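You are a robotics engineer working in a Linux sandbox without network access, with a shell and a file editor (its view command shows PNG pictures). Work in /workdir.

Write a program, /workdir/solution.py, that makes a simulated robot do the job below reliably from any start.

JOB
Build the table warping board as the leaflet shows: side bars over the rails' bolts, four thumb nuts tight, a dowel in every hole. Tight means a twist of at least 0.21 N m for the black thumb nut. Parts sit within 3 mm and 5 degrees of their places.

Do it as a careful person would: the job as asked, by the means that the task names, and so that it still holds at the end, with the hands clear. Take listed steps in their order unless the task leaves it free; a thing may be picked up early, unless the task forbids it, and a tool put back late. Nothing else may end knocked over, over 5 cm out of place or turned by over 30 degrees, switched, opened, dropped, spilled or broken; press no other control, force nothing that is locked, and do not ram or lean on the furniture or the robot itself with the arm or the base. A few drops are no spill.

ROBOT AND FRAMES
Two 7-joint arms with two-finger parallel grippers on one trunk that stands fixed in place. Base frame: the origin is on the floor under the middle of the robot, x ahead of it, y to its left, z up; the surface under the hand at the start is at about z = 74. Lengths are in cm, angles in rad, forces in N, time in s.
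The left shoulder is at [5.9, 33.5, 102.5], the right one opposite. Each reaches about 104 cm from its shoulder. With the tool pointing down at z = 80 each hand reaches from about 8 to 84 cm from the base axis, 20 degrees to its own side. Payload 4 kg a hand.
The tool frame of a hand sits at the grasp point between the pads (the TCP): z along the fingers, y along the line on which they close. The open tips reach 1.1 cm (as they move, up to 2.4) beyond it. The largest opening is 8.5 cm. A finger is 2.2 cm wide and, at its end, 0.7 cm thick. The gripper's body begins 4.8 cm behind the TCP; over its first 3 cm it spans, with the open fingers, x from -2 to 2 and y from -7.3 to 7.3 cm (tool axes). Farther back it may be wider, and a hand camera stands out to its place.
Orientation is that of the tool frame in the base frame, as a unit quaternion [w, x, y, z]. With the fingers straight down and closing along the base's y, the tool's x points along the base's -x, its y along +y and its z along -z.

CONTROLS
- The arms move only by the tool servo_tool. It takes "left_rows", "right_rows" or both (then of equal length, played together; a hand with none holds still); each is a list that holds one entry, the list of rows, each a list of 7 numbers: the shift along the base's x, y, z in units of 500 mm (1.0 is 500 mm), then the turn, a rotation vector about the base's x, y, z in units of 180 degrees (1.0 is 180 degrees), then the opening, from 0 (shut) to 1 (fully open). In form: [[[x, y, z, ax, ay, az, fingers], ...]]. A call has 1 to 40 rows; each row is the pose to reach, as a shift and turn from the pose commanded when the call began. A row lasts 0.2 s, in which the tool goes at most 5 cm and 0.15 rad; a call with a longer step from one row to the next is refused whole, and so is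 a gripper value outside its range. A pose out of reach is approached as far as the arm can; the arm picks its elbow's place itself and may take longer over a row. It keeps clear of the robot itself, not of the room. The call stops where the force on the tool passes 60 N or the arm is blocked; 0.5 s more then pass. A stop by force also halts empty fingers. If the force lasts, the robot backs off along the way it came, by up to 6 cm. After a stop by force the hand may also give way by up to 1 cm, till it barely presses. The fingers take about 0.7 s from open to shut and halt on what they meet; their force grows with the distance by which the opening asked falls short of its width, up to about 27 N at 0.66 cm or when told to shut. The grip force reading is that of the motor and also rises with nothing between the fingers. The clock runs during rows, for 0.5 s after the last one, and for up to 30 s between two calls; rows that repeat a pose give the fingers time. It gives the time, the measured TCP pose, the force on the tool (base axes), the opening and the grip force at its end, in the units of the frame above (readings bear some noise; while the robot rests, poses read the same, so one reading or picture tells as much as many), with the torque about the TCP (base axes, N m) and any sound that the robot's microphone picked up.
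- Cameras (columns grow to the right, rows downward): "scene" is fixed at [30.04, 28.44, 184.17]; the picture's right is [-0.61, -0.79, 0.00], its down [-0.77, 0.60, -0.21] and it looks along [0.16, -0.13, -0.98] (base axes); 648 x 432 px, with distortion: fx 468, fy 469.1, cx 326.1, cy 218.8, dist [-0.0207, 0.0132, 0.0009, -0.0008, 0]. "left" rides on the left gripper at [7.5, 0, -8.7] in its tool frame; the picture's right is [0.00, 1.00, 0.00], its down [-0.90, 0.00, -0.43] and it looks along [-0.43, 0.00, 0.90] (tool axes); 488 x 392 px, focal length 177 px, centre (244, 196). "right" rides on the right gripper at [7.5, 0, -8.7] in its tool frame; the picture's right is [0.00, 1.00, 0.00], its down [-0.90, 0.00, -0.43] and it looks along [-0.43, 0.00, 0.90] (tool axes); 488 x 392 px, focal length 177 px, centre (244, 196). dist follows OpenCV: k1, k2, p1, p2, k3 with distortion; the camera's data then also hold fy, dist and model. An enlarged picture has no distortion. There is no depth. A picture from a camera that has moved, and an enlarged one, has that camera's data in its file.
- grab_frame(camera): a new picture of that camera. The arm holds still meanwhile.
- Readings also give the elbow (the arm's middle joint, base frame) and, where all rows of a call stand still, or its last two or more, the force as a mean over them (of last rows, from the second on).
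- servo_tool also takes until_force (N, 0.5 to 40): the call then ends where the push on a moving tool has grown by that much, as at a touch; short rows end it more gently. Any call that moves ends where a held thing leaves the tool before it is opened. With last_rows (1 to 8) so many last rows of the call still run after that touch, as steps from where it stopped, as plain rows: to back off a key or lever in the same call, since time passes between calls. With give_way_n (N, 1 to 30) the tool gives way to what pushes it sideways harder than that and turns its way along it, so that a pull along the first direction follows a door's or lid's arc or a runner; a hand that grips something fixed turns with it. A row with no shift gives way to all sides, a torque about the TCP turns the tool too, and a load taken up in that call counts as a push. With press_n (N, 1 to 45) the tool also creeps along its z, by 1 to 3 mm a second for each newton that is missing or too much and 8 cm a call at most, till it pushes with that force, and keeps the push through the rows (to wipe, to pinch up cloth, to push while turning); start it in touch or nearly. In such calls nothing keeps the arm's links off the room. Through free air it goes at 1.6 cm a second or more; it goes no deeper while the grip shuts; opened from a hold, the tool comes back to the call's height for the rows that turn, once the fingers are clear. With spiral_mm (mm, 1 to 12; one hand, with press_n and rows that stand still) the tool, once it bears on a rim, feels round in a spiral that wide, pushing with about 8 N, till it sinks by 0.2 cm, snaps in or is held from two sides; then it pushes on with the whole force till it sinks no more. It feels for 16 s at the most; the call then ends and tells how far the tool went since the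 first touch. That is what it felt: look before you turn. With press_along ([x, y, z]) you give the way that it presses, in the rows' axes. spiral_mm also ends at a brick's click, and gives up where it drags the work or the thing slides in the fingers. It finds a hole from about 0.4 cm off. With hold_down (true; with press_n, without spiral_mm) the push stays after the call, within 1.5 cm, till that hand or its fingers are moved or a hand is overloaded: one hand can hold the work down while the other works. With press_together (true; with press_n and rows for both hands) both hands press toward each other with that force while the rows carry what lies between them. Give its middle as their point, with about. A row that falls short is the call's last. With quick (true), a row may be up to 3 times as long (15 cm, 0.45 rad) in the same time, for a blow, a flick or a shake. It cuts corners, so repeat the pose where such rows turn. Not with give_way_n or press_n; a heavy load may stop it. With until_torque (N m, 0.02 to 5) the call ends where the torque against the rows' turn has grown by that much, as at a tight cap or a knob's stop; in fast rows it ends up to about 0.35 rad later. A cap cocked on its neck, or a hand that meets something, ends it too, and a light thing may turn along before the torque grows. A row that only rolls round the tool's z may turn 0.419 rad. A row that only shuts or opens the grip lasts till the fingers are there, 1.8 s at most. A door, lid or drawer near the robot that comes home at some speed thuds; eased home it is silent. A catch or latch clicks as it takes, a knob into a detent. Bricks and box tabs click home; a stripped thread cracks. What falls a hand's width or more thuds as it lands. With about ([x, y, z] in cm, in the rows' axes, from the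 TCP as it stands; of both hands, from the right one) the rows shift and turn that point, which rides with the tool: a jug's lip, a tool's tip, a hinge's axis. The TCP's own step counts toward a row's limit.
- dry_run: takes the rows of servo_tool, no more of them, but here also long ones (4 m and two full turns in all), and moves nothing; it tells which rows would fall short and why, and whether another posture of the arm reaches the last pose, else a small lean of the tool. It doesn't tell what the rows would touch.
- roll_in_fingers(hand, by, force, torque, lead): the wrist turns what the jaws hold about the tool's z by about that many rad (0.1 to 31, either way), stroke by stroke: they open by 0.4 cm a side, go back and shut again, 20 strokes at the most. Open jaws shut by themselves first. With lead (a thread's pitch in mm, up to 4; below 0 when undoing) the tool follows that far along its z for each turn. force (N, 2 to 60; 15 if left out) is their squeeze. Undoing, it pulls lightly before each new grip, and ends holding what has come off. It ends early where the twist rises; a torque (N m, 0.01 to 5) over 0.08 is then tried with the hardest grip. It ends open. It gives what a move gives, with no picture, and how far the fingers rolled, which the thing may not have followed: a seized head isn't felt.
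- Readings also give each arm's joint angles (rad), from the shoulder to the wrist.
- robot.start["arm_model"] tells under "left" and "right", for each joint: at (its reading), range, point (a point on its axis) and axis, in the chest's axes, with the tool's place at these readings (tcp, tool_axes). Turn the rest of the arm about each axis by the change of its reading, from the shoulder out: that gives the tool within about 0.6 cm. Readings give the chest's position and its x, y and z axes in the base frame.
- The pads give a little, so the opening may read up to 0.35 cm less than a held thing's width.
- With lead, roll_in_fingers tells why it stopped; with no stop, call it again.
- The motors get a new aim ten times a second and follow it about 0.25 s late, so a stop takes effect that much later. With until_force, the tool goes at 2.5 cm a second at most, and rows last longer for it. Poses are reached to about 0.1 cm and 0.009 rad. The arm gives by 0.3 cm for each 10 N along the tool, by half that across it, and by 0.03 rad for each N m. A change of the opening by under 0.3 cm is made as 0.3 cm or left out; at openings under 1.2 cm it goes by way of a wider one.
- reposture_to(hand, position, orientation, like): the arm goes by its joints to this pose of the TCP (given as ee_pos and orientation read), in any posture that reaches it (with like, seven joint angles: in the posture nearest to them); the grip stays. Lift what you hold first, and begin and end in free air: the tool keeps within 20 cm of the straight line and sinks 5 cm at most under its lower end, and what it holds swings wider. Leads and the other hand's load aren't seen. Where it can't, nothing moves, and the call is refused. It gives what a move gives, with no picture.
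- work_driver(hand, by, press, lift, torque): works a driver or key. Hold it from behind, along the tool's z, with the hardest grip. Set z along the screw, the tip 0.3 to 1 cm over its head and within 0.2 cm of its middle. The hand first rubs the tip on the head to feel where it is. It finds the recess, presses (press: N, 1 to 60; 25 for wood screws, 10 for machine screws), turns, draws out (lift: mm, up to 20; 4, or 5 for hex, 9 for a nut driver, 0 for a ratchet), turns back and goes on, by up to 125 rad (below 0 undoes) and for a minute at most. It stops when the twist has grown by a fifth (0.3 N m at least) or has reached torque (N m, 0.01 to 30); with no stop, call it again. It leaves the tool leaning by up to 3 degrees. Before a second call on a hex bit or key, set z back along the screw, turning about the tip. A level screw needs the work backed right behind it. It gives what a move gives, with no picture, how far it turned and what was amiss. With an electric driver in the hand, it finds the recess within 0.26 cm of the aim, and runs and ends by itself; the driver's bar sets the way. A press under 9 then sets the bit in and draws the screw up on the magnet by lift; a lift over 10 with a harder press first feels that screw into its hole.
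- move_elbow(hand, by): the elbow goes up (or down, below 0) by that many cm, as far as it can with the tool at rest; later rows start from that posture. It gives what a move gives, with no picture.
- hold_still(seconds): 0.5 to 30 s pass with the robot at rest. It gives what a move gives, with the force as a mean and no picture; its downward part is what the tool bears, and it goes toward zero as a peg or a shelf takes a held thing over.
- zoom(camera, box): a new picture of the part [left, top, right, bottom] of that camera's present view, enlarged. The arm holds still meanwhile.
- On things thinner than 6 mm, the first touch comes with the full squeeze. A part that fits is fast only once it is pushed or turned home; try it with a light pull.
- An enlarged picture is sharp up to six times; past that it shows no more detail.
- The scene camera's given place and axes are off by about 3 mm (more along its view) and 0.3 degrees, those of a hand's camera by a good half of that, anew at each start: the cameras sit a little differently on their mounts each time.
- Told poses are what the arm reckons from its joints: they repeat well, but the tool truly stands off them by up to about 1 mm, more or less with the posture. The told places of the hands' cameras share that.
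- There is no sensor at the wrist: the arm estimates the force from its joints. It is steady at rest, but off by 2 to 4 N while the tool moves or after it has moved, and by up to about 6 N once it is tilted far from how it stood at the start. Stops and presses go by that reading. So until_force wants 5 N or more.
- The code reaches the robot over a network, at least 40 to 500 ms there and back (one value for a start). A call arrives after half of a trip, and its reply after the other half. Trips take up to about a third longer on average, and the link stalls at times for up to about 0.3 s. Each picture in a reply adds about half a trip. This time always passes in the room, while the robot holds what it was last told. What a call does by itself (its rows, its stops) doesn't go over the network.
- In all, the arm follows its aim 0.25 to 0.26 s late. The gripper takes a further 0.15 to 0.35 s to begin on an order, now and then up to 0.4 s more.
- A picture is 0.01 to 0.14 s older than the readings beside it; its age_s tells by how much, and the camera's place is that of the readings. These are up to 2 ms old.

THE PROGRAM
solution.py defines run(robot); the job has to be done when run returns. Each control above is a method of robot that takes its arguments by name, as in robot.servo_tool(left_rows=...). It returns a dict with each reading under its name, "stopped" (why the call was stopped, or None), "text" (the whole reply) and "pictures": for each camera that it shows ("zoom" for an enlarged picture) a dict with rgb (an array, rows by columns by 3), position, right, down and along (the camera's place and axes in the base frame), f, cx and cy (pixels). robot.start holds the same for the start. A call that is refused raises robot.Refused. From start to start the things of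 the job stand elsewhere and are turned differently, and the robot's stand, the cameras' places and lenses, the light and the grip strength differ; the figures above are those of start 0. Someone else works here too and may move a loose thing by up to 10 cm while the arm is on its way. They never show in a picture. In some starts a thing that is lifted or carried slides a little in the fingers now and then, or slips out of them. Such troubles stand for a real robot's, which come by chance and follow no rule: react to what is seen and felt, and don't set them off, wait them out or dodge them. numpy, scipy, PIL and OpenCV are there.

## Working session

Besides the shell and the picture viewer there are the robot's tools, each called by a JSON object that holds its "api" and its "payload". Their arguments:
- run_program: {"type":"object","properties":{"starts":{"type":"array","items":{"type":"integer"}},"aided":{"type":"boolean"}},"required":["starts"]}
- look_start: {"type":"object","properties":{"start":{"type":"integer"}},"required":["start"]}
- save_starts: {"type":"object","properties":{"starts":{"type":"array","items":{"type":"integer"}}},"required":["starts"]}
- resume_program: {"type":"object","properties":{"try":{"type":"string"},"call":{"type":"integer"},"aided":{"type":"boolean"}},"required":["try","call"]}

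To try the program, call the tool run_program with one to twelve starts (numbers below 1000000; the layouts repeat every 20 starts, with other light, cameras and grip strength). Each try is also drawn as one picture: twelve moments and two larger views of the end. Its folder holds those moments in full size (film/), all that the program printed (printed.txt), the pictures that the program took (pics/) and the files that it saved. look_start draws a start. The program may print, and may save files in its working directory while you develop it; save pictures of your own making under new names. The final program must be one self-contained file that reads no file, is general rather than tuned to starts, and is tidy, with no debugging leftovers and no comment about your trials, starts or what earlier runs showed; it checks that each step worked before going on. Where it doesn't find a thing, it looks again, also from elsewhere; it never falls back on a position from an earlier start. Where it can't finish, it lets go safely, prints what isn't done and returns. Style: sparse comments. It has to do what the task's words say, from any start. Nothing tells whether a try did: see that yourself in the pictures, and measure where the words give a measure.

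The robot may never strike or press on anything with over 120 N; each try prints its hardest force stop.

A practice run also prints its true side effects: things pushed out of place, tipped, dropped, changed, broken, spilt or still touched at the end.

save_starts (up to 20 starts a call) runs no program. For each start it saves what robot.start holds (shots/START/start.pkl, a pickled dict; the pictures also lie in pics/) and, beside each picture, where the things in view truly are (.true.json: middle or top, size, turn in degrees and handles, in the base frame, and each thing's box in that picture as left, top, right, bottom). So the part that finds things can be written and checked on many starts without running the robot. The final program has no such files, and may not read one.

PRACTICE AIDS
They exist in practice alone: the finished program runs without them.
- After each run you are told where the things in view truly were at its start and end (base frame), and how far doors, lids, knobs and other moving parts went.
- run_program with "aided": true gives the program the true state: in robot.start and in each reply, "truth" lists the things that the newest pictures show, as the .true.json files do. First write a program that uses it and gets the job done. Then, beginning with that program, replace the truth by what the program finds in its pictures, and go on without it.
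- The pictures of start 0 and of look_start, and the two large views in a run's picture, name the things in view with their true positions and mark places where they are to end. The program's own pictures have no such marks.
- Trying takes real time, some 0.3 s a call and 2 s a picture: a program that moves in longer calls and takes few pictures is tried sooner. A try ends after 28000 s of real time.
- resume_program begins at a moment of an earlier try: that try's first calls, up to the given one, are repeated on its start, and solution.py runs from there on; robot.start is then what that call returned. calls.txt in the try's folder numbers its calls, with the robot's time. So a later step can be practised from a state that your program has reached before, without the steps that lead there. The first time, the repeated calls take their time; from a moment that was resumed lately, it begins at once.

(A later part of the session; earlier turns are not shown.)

```bash
cd /workdir && wc -l src/*.py && cat build.sh && cat src/a_core.py
```

```text
   357 src/a_core.py
   146 src/a_image.py
   216 src/b_beams.py
    32 src/c_calib.py
    76 src/d_nuts.py
   112 src/e_dowels.py
   130 src/f_plan.py
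   209 src/g_bench.py
   146 src/h_frame.py
   285 src/i_nuts.py
   286 src/j_dowels.py
    17 src/k_run.py
    52 src/z_debug.py
  2064 total
#!/bin/bash
# ./build.sh            final program;  ./build.sh debug [extra.py]
cd /workdir
cat src/[a-y]_*.py > solution.py
if [ -n "$1" ]; then cat src/z_debug.py >> solution.py; fi
if [ -n "$2" ]; then cat $2 >> solution.py; fi
python3 -c "import ast;ast.parse(open('solution.py').read())"
"""Builds the table warping board: rails, side bars, thumb nuts, dowels. Lengths in cm, angles in rad."""
import itertools

import cv2
import numpy as np
from scipy import ndimage
from scipy.optimize import least_squares
from scipy.spatial.distance import cdist
from scipy.spatial.transform import Rotation

PI = np.pi
UP = np.array([0.0, 0.0, 1.0])
FULL_OPENING = 8.5
WRIST_LENGTH = 31.0
PARKING = {"left": (32, 60, 108), "right": (34, -45, 108)}
EASY_POSTURE = [0.0, 0.2, 0.0, 1.6, 0.0, 1.3, 0.0]
CAMERA_PLACE = np.array([7.5, 0.0, -8.8])
CAMERA_AXES = Rotation.from_euler("y", -0.4445).as_matrix() @ np.array([[0, -1, 0], [1, 0, 0], [0, 0, 1.0]])


class Trouble(Exception):
    """A step did not work out as it should."""


def wrap(angle, period=2 * PI):
    return (angle + period / 2) % period - period / 2


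def unit(angle):
    return np.array([np.cos(angle), np.sin(angle), 0.0])


def normalised(vectors):
    return vectors / np.maximum(np.linalg.norm(vectors, axis=-1, keepdims=True), 1e-9)


def about_z(angle):
    return Rotation.from_euler("z", angle).as_matrix()


def at_height(point, z):
    return np.array([point[0], point[1], z], float)


def tool_axes(angles):
    """Axes of a tool that points down at angles (yaw, pitch, roll) = 0."""
    return Rotation.from_euler("ZYX", angles).as_matrix() @ np.diag([-1.0, 1.0, -1.0])


def tool_angles(axes, near_yaw):
    yaw, pitch, roll = Rotation.from_matrix(axes @ np.diag([-1.0, 1.0, -1.0])).as_euler("ZYX")
    return np.array([near_yaw + wrap(yaw - near_yaw), pitch, roll])


def circle(count):
    return np.array([unit(angle) for angle in np.linspace(0, 2 * PI, count, endpoint=False)])


def plane_grid(centre, half, step):
    """Points of a level patch; rows run along x and columns along y."""
    half = np.broadcast_to(half, 2)
    x, y = np.meshgrid(*(np.arange(-h, h + 1e-6, step) for h in half), indexing="ij")
    return np.stack([x, y, 0 * x], -1) + centre


def apart(a, b):
    """Level distance."""
    return np.linalg.norm(np.asarray(a)[..., :2] - np.asarray(b)[..., :2], axis=-1)


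def tip_depth(opening):
    """How far the fingertips reach beyond the TCP."""
    return np.interp(opening, [2.0, 3.4, 4.6, 6.0, 8.5], [2.41, 2.3, 2.16, 1.9, 1.07])


def facing(point, distance, angles, ahead=1.5):
    """The tool pose that has the point that far beyond the TCP and a little toward the camera."""
    return np.r_[point - tool_axes(angles) @ [ahead, 0, distance], angles]


class Pose:
    def __init__(self, pos, axes):
        self.pos, self.axes = np.array(pos, float), np.array(axes, float)

    @classmethod
    def flat(cls, pos, yaw):
        return cls(pos, about_z(yaw))

    def __call__(self, points):
        return self.pos + np.asarray(points, float) @ self.axes.T

    def __mul__(self, other):
        return Pose(self(other.pos), self.axes @ other.axes)

    def inverse(self):
        return Pose(-self.pos @ self.axes, self.axes.T)

    def nudged(self, change):
        return self * Pose(change[:3], Rotation.from_rotvec(change[3:]).as_matrix())

    @property
    def yaw(self):
        return np.arctan2(self.axes[1, 0], self.axes[0, 0])

    @property
    def tilt(self):
        return np.arccos(min(abs(self.axes[2, 2]), 1.0))


class View:
    """A picture of a hand camera with the tool pose that it was taken from."""

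    def __init__(self, picture, tcp, mount):
        self.rgb = np.asarray(picture["rgb"], np.float32)
        self.f = picture["f"]
        self.centre = np.array([picture["cx"], picture["cy"]])
        left, _, right = np.linalg.svd(np.stack([picture[k] for k in ("right", "down", "along")], 1))
        self.tool = left @ right @ CAMERA_AXES.T
        self.tcp = np.array(tcp, float)
        self.set_mount(mount)

    def set_mount(self, mount):
        self.origin = self.tcp + self.tool @ (CAMERA_PLACE + mount[:3])
        self.axes = self.tool @ Rotation.from_rotvec(mount[3:]).as_matrix() @ CAMERA_AXES

    def project(self, points):
        local = (np.asarray(points, float) - self.origin) @ self.axes
        return self.centre + self.f * local[..., :2] / np.maximum(local[..., 2:], 1e-3)

    def rays(self, pixels):
        flat = (np.asarray(pixels, float) - self.centre) / self.f
        return np.concatenate([flat, np.ones_like(flat[..., :1])], -1) @ self.axes.T

    def on_plane(self, pixels, z):
        rays = self.rays(pixels)
        return self.origin + rays * ((z - self.origin[2]) / rays[..., 2])[..., None]

    def sample(self, points, image=None):
        """Colours where the points fall in the picture; NaN outside it."""
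        pixels = (self.project(points) - 0.5).astype(np.float32)
        image = self.rgb if image is None else image
        return cv2.remap(image, pixels[..., 0], pixels[..., 1], cv2.INTER_LINEAR, borderValue=(np.nan,) * 4)

    def in_front(self, points):
        """Whether the points lie in the part of the picture that the gripper leaves free."""
        local = (points - self.origin) @ self.axes
        return local[..., 1] < 0.13 * local[..., 2]

    def patch(self, z, step, half=45):
        """A level grid over what the picture shows."""
        width, height = self.rgb.shape[1::-1]
        return plane_grid(self.on_plane([width / 2, height / 3], z), min(half * 200 / self.f + 4, half), step)


class Arm:
    def __init__(self, robot, side):
        self.robot, self.side = robot, side
        model = robot.start["arm_model"][side]
        self.shoulder = np.array(robot.start["chest position"]) + np.array(model["point"][1])
        self.partner, self.calibrated = None, False
        self.roll_sign = -np.sign(np.dot(model["axis"][6], model["tool_axes"][2]))
        self.lens = robot.start["pictures"].get(side) or robot.grab_frame(camera=side)["pictures"][side]
        self.mount = np.zeros(6)
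        self.read(robot.start)
        self.opening = min(self.width, FULL_OPENING)
        self.adopt()

    def read(self, reply):
        self.pos = np.array(reply[self.side + "_ee_pos"], float)
        w, x, y, z = reply[self.side + "_orientation"]
        self.axes = Rotation.from_quat([x, y, z, w]).as_matrix()
        self.force = np.array(reply[self.side + "_ft_force"], float)
        self.width = reply[self.side + "_gripper_width"]
        self.joints = np.array(reply[self.side + "_joint angles"], float)
        self.angles = tool_angles(self.axes, self.easy_yaw(self.pos) + self.roll_sign * self.joints[6])
        self.reply = reply

    def adopt(self, share=1.0):
        """Draws the reckoned command toward the measured pose."""
        if share == 1.0:
            self.aim = np.r_[self.pos, self.angles]
        else:
            self.aim = self.aim + share * (np.r_[self.pos, self.angles] - self.aim)

    def easy_yaw(self, point):
        """The yaw at which the last joint is in the middle of its range."""
        return PI + np.arctan2(point[1] - self.shoulder[1], point[0] - self.shoulder[0])

    def yaw_near(self, point, yaw, period=2 * PI):
        easy = self.easy_yaw(point)
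        return easy + wrap(yaw - easy, period)

    def reach_margin(self, point, angles=(0, 0, 0)):
        wrist = np.asarray(point, float) - WRIST_LENGTH * tool_axes(angles)[:, 2]
        span = np.linalg.norm(wrist - self.shoulder, axis=-1)
        return np.minimum(span - 24.5, 72.0 - span)

    def can_work(self, pose, height):
        """Whether the arm can come down to a pose from that height, clear of the trunk and of its partner."""
        wrist = pose[:3] - WRIST_LENGTH * tool_axes(pose[3:])[:, 2]
        return (min(self.reach_margin(at_height(pose, z), pose[3:]) for z in (pose[2], height)) > 0.5
                and abs(pose[3] - self.easy_yaw(pose)) < 2.3
                and wrist[0] > 15 and apart(wrist, PARKING[self.partner.side]) > 15)

    def effort(self, pose):
        """Small where the wrist is at ease and the hand on its own side."""
        return 0.03 * abs(pose[3] - self.easy_yaw(pose)) + 0.005 * abs(pose[1] - self.shoulder[1])

    def pose_for(self, goal, held, near_yaw=None):
        """The pose that brings a held thing to its goal."""
        hand = goal * held.inverse()
        return np.r_[hand.pos, tool_angles(hand.axes, self.aim[3] if near_yaw is None else near_yaw)]

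    def pose(self, pos=None, yaw=None, pitch=None, roll=None):
        pose = self.aim.copy()
        if pos is not None:
            pose[:3] = pos
        if yaw is not None:
            pose[3:] = yaw, 0.0, 0.0
        if pitch is not None:
            pose[4] = pitch
        if roll is not None:
            pose[5] = roll
        return pose

    def play(self, poses, **options):
        """One servo call through the poses, one a row."""
        start = tool_axes(self.aim[3:])
        rows = [[*((pose[:3] - self.aim[:3]) / 50),
                 *(Rotation.from_matrix(tool_axes(pose[3:]) @ start.T).as_rotvec() / PI),
                 self.opening / FULL_OPENING] for pose in poses]
        reply = self.robot.servo_tool(**{self.side + "_rows": [np.array(rows).tolist()]}, **options)
        self.read(reply)
        self.aim = np.array(poses[-1], float)
        miss = np.r_[self.pos, self.angles] - self.aim
        arrived = not reply["stopped"] and np.linalg.norm(miss[:3]) < 0.6 and np.abs(miss[3:]).max() < 0.06
        self.adopt(0.15 if arrived and "press_n" not in options else 1.0)
        return arrived

    def follow(self, waypoints, speed=18.0, opening=None, rest=0, **options):
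        """Straight legs through the waypoints; tells whether the last one was reached."""
        if opening is not None:
            self.opening = float(np.clip(opening, 0, FULL_OPENING))
        poses, last = [], self.aim
        for target in waypoints:
            step = target - last
            count = max(np.linalg.norm(step[:3]) / (0.2 * speed), np.abs(step[3:]).sum() / 0.14, 1)
            count = int(np.ceil(count - 1e-6))
            poses += [last + step * (k + 1) / count for k in range(count)]
            last = target
        poses += [last] * rest
        while poses:
            count = 1
            while (count < min(40, len(poses)) and np.abs(poses[count][:3] - self.aim[:3]).max() < 48
                   and np.abs(poses[count][3:] - self.aim[3:]).sum() < 3.0):
                count += 1
            if not self.play(poses[:count], **options):
                return False
            poses = poses[count:]
        return True

    def move(self, pos=None, yaw=None, pitch=None, roll=None, **options):
        return self.follow([self.pose(pos, yaw, pitch, roll)], **options)

    def settle(self, target, points=((0, 0, 0),), tolerance=0.04, **options):
        """Comes at a pose afresh until friction leaves these points of the tool's frame close to their places."""
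        self.go(target, **options)
        wanted = Pose(target[:3], tool_axes(target[3:]))(points)
        for count in range(8):
            if apart(self.hand(points), wanted).max() < tolerance * (1 + count / 6):
                break
            aim = self.aim + 0.3 * (target - np.r_[self.pos, self.angles])
            self.play([aim + [0.2, 0.2, 0.4, 0.03, 0, 0]] * 2 + [aim])
        log("settled", count, apart(self.hand(points), wanted).max().round(3))

    def route(self, target, height):
        """Up to the height, across and down."""
        start, end = self.aim.copy(), target.copy()
        start[2], end[2] = max(start[2], height), max(end[2], height)
        return [b for a, b in zip((self.aim, start, end), (start, end, target)) if np.abs(b - a).max() > 1e-6] or [target]

    def unwind(self):
        """The shoulder joints can wind up against each other; this takes them back, high over the table."""
        if self.holds or np.abs(self.joints[[0, 2]]).max() < 2.2:
            return
        place = np.array([40, self.shoulder[1], 112])
        self.follow(self.route(self.pose(place, PI), place[2]))
        self.read(self.robot.reposture_to(hand=self.side, position=place.tolist(), orientation=[0, 1, 0, 0],
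                                          like=EASY_POSTURE))
        self.adopt()
        log("unwound", self.joints)

    def park(self):
        place = PARKING[self.side]
        if np.linalg.norm(self.pos - place) > 6:
            self.unwind()
            self.follow(self.route(self.pose(place, PI), 100))
        if np.linalg.norm(self.pos - place) > 10:
            raise Trouble(f"the {self.side} arm cannot get out of the way")

    def travel(self, target, height, **options):
        """Only one arm works at a time."""
        self.partner.park()
        if height:
            self.unwind()
        return self.follow(self.route(target, height), **options)

    def grip(self, opening):
        self.move(opening=opening)

    @property
    def hand(self):
        return Pose(self.pos, self.axes)

    @property
    def holds(self):
        return self.width > self.opening + 0.5

    def go(self, target, height=0.0, **options):
        if not self.travel(target, height, **options):
            raise Trouble(f"the {self.side} hand did not get where it should ({self.reply['stopped'] or 'out of reach'})")

    def lower(self, place, speed=1.5, force=6):
        """Goes down to a place or height unless a touch stops it twice in one spot; gives the height that is left."""
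        place = at_height(self.aim, place) if np.isscalar(place) else place
        for _ in range(4):
            before = self.pos[2]
            if self.move(place, speed=speed, until_force=force) or before - self.pos[2] < 0.12:
                break
        return self.pos[2] - place[2]

    def rise(self, by, **options):
        return self.move(self.aim[:3] + by * UP, **{"speed": 8, **options})

    def check_hold(self, width, name):
        if abs(self.width - width) > 0.4 or "left the tool" in (self.reply.get("stopped") or ""):
            raise Trouble(f"the {name} is not in the fingers")

    def viewpoint(self, point, distance, yaw=None, ahead=1.5):
        """The most upright pose within reach that has the point in plain view, that far beyond the TCP."""
        yaw = self.easy_yaw(point) if yaw is None else yaw
        poses = [facing(point, distance, (yaw, pitch, 0), ahead) for pitch in (0, 0.15, -0.15, 0.3, -0.3, 0.45, 0.6)]
        return max(poses, key=lambda pose: min(self.reach_margin(pose[:3], pose[3:]), 0.5))

    def look(self, points=None, margin=0.0):
        """A picture, enlarged around the points where they are given."""
        if points is None:
            return View(self.robot.grab_frame(camera=self.side)["pictures"][self.side], self.pos, self.mount)
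        points = (np.reshape(points, (-1, 1, 3)) + margin * circle(8)).reshape(-1, 3)
        local = (self.hand.inverse()(points) - CAMERA_PLACE) @ CAMERA_AXES
        pixels = [self.lens["cx"], self.lens["cy"]] + self.lens["f"] * local[:, :2] / np.maximum(local[:, 2:], 1.0)
        half = np.array(self.lens["rgb"].shape[1::-1]) / 2
        low, high = np.clip(pixels.min(0), 0, 2 * half), np.clip(pixels.max(0), 0, 2 * half)
        size = half * np.clip(np.max((high - low) / (2 * half)), 1 / 6, 0.99)
        middle = np.clip((low + high) / 2, size, 2 * half - size)
        reply = self.robot.zoom(camera=self.side, box=np.r_[middle - size, middle + size].tolist())
        return View(reply["pictures"]["zoom"], self.pos, self.mount)
```

```bash
cd /workdir && cat src/a_image.py src/b_beams.py
```

```text
def blurred(image, sigma):
    return cv2.GaussianBlur(image, (0, 0), sigma)


def brightness(rgb):
    return np.log(rgb.mean(-1) + 6)


def redness(rgb):
    return np.log((rgb[..., 0] + 4) / (rgb[..., 1] + 4))


def greenness(rgb):
    """High on the table, near zero on grey things, whatever the colour cast."""
    return np.log((rgb[..., 1] + 4) ** 2 / ((rgb[..., 0] + 4) * (rgb[..., 2] + 4)))


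def wood_light(rgb):
    """Highest on the upper faces of the rails and bars."""
    return rgb[..., 0] - 0.6 * rgb[..., 1]


def paleness(rgb):
    """Higher on the dowels than on their rack, also in glaring light."""
    return np.log(0.3 * rgb[..., 1] + 0.7 * rgb[..., 2] + 6)


def tint(rgb):
    """Colour as brightness and two hues, scaled so that 1 is a clear difference."""
    return np.stack([brightness(rgb) / 0.25, redness(rgb) / 0.14, greenness(rgb) / 0.22], -1)


def pick_pixels(image, pixels):
    pixels = (pixels - 0.5).astype(np.float32)
    return cv2.remap(image, pixels[..., 0], pixels[..., 1], cv2.INTER_LINEAR, borderMode=cv2.BORDER_REPLICATE)


def outline(view, skin, pitch):
    """Points on the outline of a convex body and their outward directions in the picture."""
    pixels = view.project(skin)
    hull = cv2.convexHull(pixels.astype(np.float32), returnPoints=False).ravel()
    points, normals = [], []
    for a, b in zip(hull, np.roll(hull, -1)):
        count = int(np.linalg.norm(skin[b] - skin[a]) / pitch) + 1
        points += [skin[a] + (k + 0.5) / count * (skin[b] - skin[a]) for k in range(count)]
        side = pixels[b] - pixels[a]
        normals += [np.array([side[1], -side[0]]) / (np.linalg.norm(side) + 1e-9)] * count
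    return np.array(points), np.array(normals)


def ring_mean(image, inner, outer):
    size = int(np.ceil(outer))
    distance = np.hypot(*np.mgrid[-size:size + 1, -size:size + 1])
    kernel = ((distance >= inner) & (distance <= outer)).astype(np.float32)
    return cv2.filter2D(image.astype(np.float32), -1, kernel / kernel.sum())


def shifted_round(image, radius, count):
    """For each cell, the values on a circle around it."""
    return np.stack([np.roll(image, np.round(radius * way[:2]).astype(int), (0, 1)) for way in circle(count)])


def peaks(image, threshold, spacing):
    cells = np.argwhere((image == ndimage.maximum_filter(image, spacing)) & (image > threshold))
    return tuple(cells[np.argsort(-image[tuple(cells.T)])].T)


def summit(values, offsets):
    """Where each row of values peaks, and whether that is a true peak."""
    best = 1 + values[:, 1:-1].argmax(1)
    before, top, after = (values[np.arange(len(best)), best + k] for k in (-1, 0, 1))
    shift = np.clip(0.5 * (before - after) / np.minimum(before - 2 * top + after, -1e-6), -0.5, 0.5)
    return offsets[best] + shift * (offsets[1] - offsets[0]), top >= np.maximum(before, after)


def slopes(profiles, offsets, blur):
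    sigma = max(blur / (offsets[1] - offsets[0]), 1)
    return ndimage.gaussian_filter1d(np.nan_to_num(profiles), sigma, 1, order=1, mode="nearest")


def steepest(profiles, offsets, blur):
    """Where each profile rises most steeply, and whether that can be trusted."""
    found, good = summit(slopes(profiles, offsets, blur), offsets)
    return found, good & np.isfinite(profiles).all(1)


def soften(errors):
    """Keeps stray edge points from pulling a fit."""
    return np.sign(errors) * np.sqrt(np.log1p(errors ** 2))


def fit_circle(view, image, centre, radius, search):
    """The level circle near the centre where the image rises going outward, and the share of it that shows."""
    pixel = np.linalg.norm(view.origin - centre) / view.f
    around = circle(40)
    spots = plane_grid(centre, search, 0.06).reshape(-1, 1, 3)
    inner, outer = (view.sample(spots + (radius + gap) * around, image) for gap in (-0.1, 0.1))
    rise = np.nan_to_num(outer - inner)
    centre = spots[np.argmax(np.clip(rise, None, np.percentile(rise, 97)).mean(1)), 0]
    for reach in (0.16, 0.1):
        offsets = np.linspace(-1, 1, 31) * (reach + pixel)
        profiles = view.sample(centre + around[:, None] * (radius + offsets)[:, None], image)
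        found, good = steepest(profiles, offsets, 1.2 * pixel)
        good &= profiles[:, -6:].mean(1) - profiles[:, :6].mean(1) > 0.08
        ways = np.c_[around[:, :2], np.ones(40)][good]
        fit = least_squares(lambda v: np.r_[soften((ways @ v - found[good]) / 0.03), v / [1, 1, 0.02]], np.zeros(3))
        centre = centre + [*fit.x[:2], 0]
    return centre, np.sum(np.abs(ways @ fit.x - found[good]) < 0.03 + 0.5 * pixel) / 40


def colour_steps(colours, pixels, normals, offsets):
    """How sharply the colour changes along the normals."""
    profiles = pick_pixels(colours, pixels[:, None] + offsets[:, None] * normals[:, None])
    return np.linalg.norm(slopes(profiles, offsets, 1.3), axis=-1) / (offsets[1] - offsets[0])


def fit_body(views, edges, start, freedom, reaches, change=(0,) * 6):
    """Refines a pose by the colour steps along edges(view, pose); freedom is the expected size of its errors.

    Each of several views may be a little off. Also gives the least share of the edges that a view bears out."""
    freedom = np.r_[freedom, np.full(2 * len(views), 0.04 if len(views) > 1 else 0.0005)]
    pose, change = start.nudged(change), np.r_[change, np.zeros(2 * len(views))]
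    colours = [tint(blurred(view.rgb, 0.8)) for view in views]
    for reach in reaches:
        seen = []
        for view, image, shift in zip(views, colours, change[6:].reshape(-1, 2)):
            points, normals = edges(view, pose)
            scale = view.f / np.linalg.norm(view.origin - points.mean(0))
            pixels = view.project(points) + scale * shift
            offsets = np.linspace(-1, 1, 41) * (reach * scale + 1.5)
            steps = colour_steps(image, pixels, normals, offsets)
            found, good = summit(steps, offsets)
            good &= steps.max(1) > 0.08
            seen.append((view, pose.inverse()(points), normals, pixels + found[:, None] * normals, scale, good))

        def errors(values):
            trial, shifts = start.nudged(values[:6]), values[6:].reshape(-1, 2)
            return [np.sum(((view.project(trial(points)) - pixels) / scale + shift) * normals, 1)[good]
                    for (view, points, normals, pixels, scale, good), shift in zip(seen, shifts)]

        change = least_squares(lambda v: np.r_[soften(np.concatenate(errors(v)) / (0.3 * reach)), v / freedom],
                               change, x_scale=freedom, max_nfev=25).x
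        pose = start.nudged(change[:6])
    return pose, min(np.sum(np.abs(error) < 0.06) / len(entry[1]) for entry, error in zip(seen, errors(change)))


THICK, LAP, BOLT_TOP, HOLE_RADIUS = 2.4, 1.2, 3.4, 0.62


class Shape:
    """Edges of a wooden part as points with outward normals; the origin is the middle of its underside."""

    def __init__(self, name, length, holes):
        self.name, self.length = name, length
        self.holes = np.array([[x, y, THICK] for x, y in holes])
        self.points, self.normals, self.drops = np.zeros((0, 3)), np.zeros((0, 3)), np.zeros(0)
        self.groups = np.zeros(0, int)
        for k, hole in enumerate(self.holes):
            self.add_circle(hole, HOLE_RADIUS, k)

    @property
    def corners(self):
        return np.array([[x * self.length / 2, y, THICK] for x in (-1, 1) for y in (-2, 2)])

    @property
    def uppermost(self):
        """The edge points that stay in view once the frame is put together."""
        return (self.points[:, 2] == THICK) & (self.groups != -3)

    def spine(self, pitch=1.0):
        return np.array([[x, 0, THICK] for x in np.arange(2 - self.length / 2, self.length / 2 - 1.9, pitch)])

    def add(self, points, normals, drop, group):
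        self.points = np.vstack([self.points, points])
        self.normals = np.vstack([self.normals, np.broadcast_to(normals, points.shape)])
        self.drops = np.r_[self.drops, np.full(len(points), drop)]
        self.groups = np.r_[self.groups, np.full(len(points), group)]

    def add_circle(self, centre, radius, group):
        around = circle(int(40 * radius))
        self.add(centre + radius * around, -around, 0.0, group)

    def add_line(self, start, end, normal, pitch=0.6, group=-1):
        count = int(np.linalg.norm(np.subtract(end, start)) / pitch) + 1
        self.add(np.linspace(start, end, count), normal, start[2], group)


def rail_shape(name, holes):
    shape = Shape(name, 36.0, [(x, 0) for x in holes])
    for side in (-1, 1):
        shape.add_line([-13.5, 2 * side, THICK], [13.5, 2 * side, THICK], [0, side, 0])
        shape.add_line([18 * side, -1.6, LAP], [18 * side, 1.6, LAP], [side, 0, 0], 0.25, -2)
        for end in (-1, 1):
            shape.add_line([15 * end, 2 * side, LAP], [17.7 * end, 2 * side, LAP], [0, side, 0], 0.4)
    return shape


def bar_shape():
    shape = Shape("side bar", 28.0, [(x, 0) for x in (-6.6, -2.2, 2.2, 6.6)])
    for side in (-1, 1):
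        shape.add_line([-13.6, 2 * side, THICK], [13.6, 2 * side, THICK], [0, side, 0])
        shape.add_line([14 * side, -1.6, THICK], [14 * side, 1.6, THICK], [side, 0, 0], 0.25, -2)
        shape.add_circle(np.array([12 * side, 0, THICK]), 0.37, -3)
    return shape


HEAD, FOOT, BAR = rail_shape("head rail", (-10, -5, 0)), rail_shape("foot rail", (8,)), bar_shape()


def find_holes(view, z):
    """Dark round spots in wood."""
    step = 0.15
    grid = view.patch(z, step)
    rgb = np.nan_to_num(view.sample(grid))
    light = wood_light(rgb)
    around = ring_mean(light, 0.9 / step, 1.4 / step)
    response = 1 - (ring_mean(light, 0, 0.45 / step) + 2) / (around + 2)
    wood = ring_mean(redness(blurred(rgb, 1.0)) > 0.22, 0.9 / step, 1.4 / step)
    return grid[peaks(response * (wood > 0.9), 0.2, 13)][:40]


def edge_contrast(view, shape, poses, gap):
    """For each pose and edge point, how clearly wood ends there (up to 1); NaN out of view."""
    light = wood_light(view.rgb)
    light = np.dstack([light, redness(blurred(view.rgb, 1.0))])
    sides = [view.sample(np.stack([pose(shape.points + s * gap * shape.normals) for pose in poses]), light)
             for s in (-1, 1)]
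    step = (sides[0][..., 0] - sides[1][..., 0]) / (np.abs(sides[0][..., 0]) + 5)
    return np.clip(step / 0.3, -0.3, 1) * (sides[0][..., 1] > 0.2)


def match(view, shape, poses, gap):
    """Agreement of the outline, the ends and the holes with the picture, for each pose."""
    contrast = np.nan_to_num(edge_contrast(view, shape, poses, gap), nan=0.3)
    parts = [shape.groups == -1, shape.groups == -2, shape.groups >= 0]
    return sum(weight * contrast[:, part].mean(1) for weight, part in zip((0.45, 0.15, 0.4), parts))


def shows(view, shape, pose):
    """Whether the part of a beam that should be in the picture is there."""
    contrast = edge_contrast(view, shape, [pose], 0.25)[0][view.in_front(pose(shape.points))]
    log("shows", np.nanmean(contrast).round(2))
    return np.nanmean(contrast) > 0.5


def best_of(view, shape, poses, gap):
    scores = np.concatenate([match(view, shape, poses[k:k + 4000], gap) for k in range(0, len(poses), 4000)])
    return poses[int(np.argmax(scores))]


def best_near(view, shape, pose, reach=0.6, step=0.15):
    """The best match on a grid of small shifts and turns."""
    shifts = np.arange(-reach, reach + 1e-6, step)
    poses = [pose * Pose.flat([x, y, 0], a / 14) for x, y, a in itertools.product(shifts, repeat=3)]
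    return best_of(view, shape, poses, 1.2 * step)


def edge_pixels(view, shape, pose, reach, use=None):
    """Finds the edges within reach of where the pose puts them: indices and pixels."""
    eye = pose.inverse()(view.origin) - shape.points
    face = shape.drops * np.sum(eye * shape.normals, 1) / eye[:, 2]
    offsets = np.linspace(-1, 1, 41) * (reach + 0.06)
    lines = pose(shape.points[:, None] + offsets[:, None] * shape.normals[:, None])
    rgb = view.sample(lines)
    light = wood_light(rgb)
    pixel = np.linalg.norm(eye, axis=1).mean() / view.f
    found, good = steepest(-light, offsets, pixel)
    good &= redness(rgb[:, :5].mean(1)) > 0.2
    good &= (light[:, :8].mean(1) - light[:, -8:].mean(1) > 0.1 * light[:, :8].mean(1))
    good &= (face < -0.02) | (face > reach + 0.1) | (shape.drops == 0)
    if use is not None:
        good &= use
    index = np.flatnonzero(good)
    return index, view.project(pose(shape.points[index] + found[index, None] * shape.normals[index]))


def edge_errors(view, shape, pose, index, pixels):
    eye, rays = pose.inverse()(view.origin), view.rays(pixels) @ pose.axes
    points = shape.points[index]
    hits = eye + rays * ((points[:, 2] - eye[2]) / rays[:, 2])[:, None]
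    return np.sum((hits - points) * shape.normals[index], 1)


LEVEL = np.array([1.0, 1.0, 0.1, 0.0003, 0.0003, 0.1])


def fit_edges(views, shape, pose, freedom=LEVEL, use=None, reaches=(0.25, 0.12, 0.08)):
    """Refines a pose; freedom gives the expected size of each of its errors. Also returns the edge points that fit."""
    start, change = pose, np.zeros(6)
    inliers = np.zeros(len(shape.points), bool)
    for reach in reaches:
        seen = []
        for view in views:
            pixel = np.linalg.norm(view.origin - pose.pos) / view.f
            seen.append((view, max(0.4 * pixel, 0.015), *edge_pixels(view, shape, pose, max(reach, 1.5 * pixel), use)))

        def errors(values):
            trial = start.nudged(values)
            return [edge_errors(v, shape, trial, index, pixels) / noise for v, noise, index, pixels in seen]

        def costs(values):
            return np.r_[soften(np.concatenate(errors(values)) / max(reach / 0.1, 1)), values / freedom]

        change = least_squares(costs, change, x_scale=[1, 1, 1, 0.1, 0.1, 0.1], max_nfev=25).x
        pose = start.nudged(change)
        inliers[:] = False
        for (_, _, index, _), error in zip(seen, errors(change)):
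            inliers[index[np.abs(error) < 2.5]] = True
    return pose, inliers


def find_beams(view, shape, base_z):
    """Poses of the parts of this shape in a picture with their scores, best first."""
    anchors = shape.holes[:max(1, len(shape.holes) // 2 + 1)] * [1, 1, 0]
    guesses = [Pose.flat(at_height(hole, base_z), yaw) * Pose.flat(-anchor, 0)
               for hole in find_holes(view, base_z + THICK) for anchor in anchors
               for yaw in np.arange(0, 2 * PI, 0.035)]
    if not guesses:
        return []
    scores = np.concatenate([match(view, shape, guesses[k:k + 4000], 0.35) for k in range(0, len(guesses), 4000)])
    found = []
    for k in np.argsort(-scores)[:300]:
        if scores[k] > 0.4 and len(found) < 5 and all(np.linalg.norm(guesses[k].pos - p.pos) > 2 for p in found):
            found.append(guesses[k])
    results = []
    for pose in found:
        pose = best_near(view, shape, pose, 0.3)
        pose, _ = fit_edges([view], shape, pose, LEVEL * [1, 1, 5, 1, 1, 1], reaches=(0.3, 0.2))
        results.append((match(view, shape, [pose], 0.25)[0], pose))
    return sorted(results, key=lambda result: -result[0])


def borne_out(shape, inliers, filled=False):
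    holes = np.mean([inliers[shape.groups == k].mean() > 0.5 for k in range(len(shape.holes))])
    return inliers[(shape.groups == -1) & shape.uppermost].mean() > 0.55 and (filled or holes > 0.6)


def fit_beam(view, shape, guess):
    """The exact pose of a beam near a guess, or None if the picture doesn't bear it out."""
    guess = best_near(view, shape, Pose.flat(guess.pos, guess.yaw))
    pose, inliers = fit_edges([view], shape, guess, np.array([1, 1, 0.5, 0.001, 0.05, 0.1]))
    return pose if borne_out(shape, inliers) else None


def fit_held_beam(view, shape, pose):
    """The pose of a beam in the fingers, where it may have slid or swung."""
    pivot = Pose.flat([0, 0, THICK - 0.8], 0)
    for steps in ([0], np.arange(-5, 6)):
        trials = [(pose * pivot).nudged([0.2 * x, 0, -0.15 * z, 0, 0.025 * swing, 0]) * pivot.inverse()
                  for x, z, swing in itertools.product(steps, repeat=3)]
        found, inliers = fit_edges([view], shape, best_of(view, shape, trials, 0.15),
                                   np.array([0.3, 0.1, 0.3, 0.004, 0.04, 0.01]), reaches=(0.2, 0.1, 0.06))
        local = (found(shape.points) - view.tcp) @ view.tool
        shown = (local[:, 0] > 1.3) & (local[:, 0] < 9.8)
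        log("held", inliers[shown].mean(), (pose.inverse() * found).pos, found.tilt)
        if inliers[shown].mean() > 0.8:
            return found
    if inliers[shown].mean() < 0.5:
        raise Trouble(f"the {shape.name} cannot be made out in the fingers")
    return found
```

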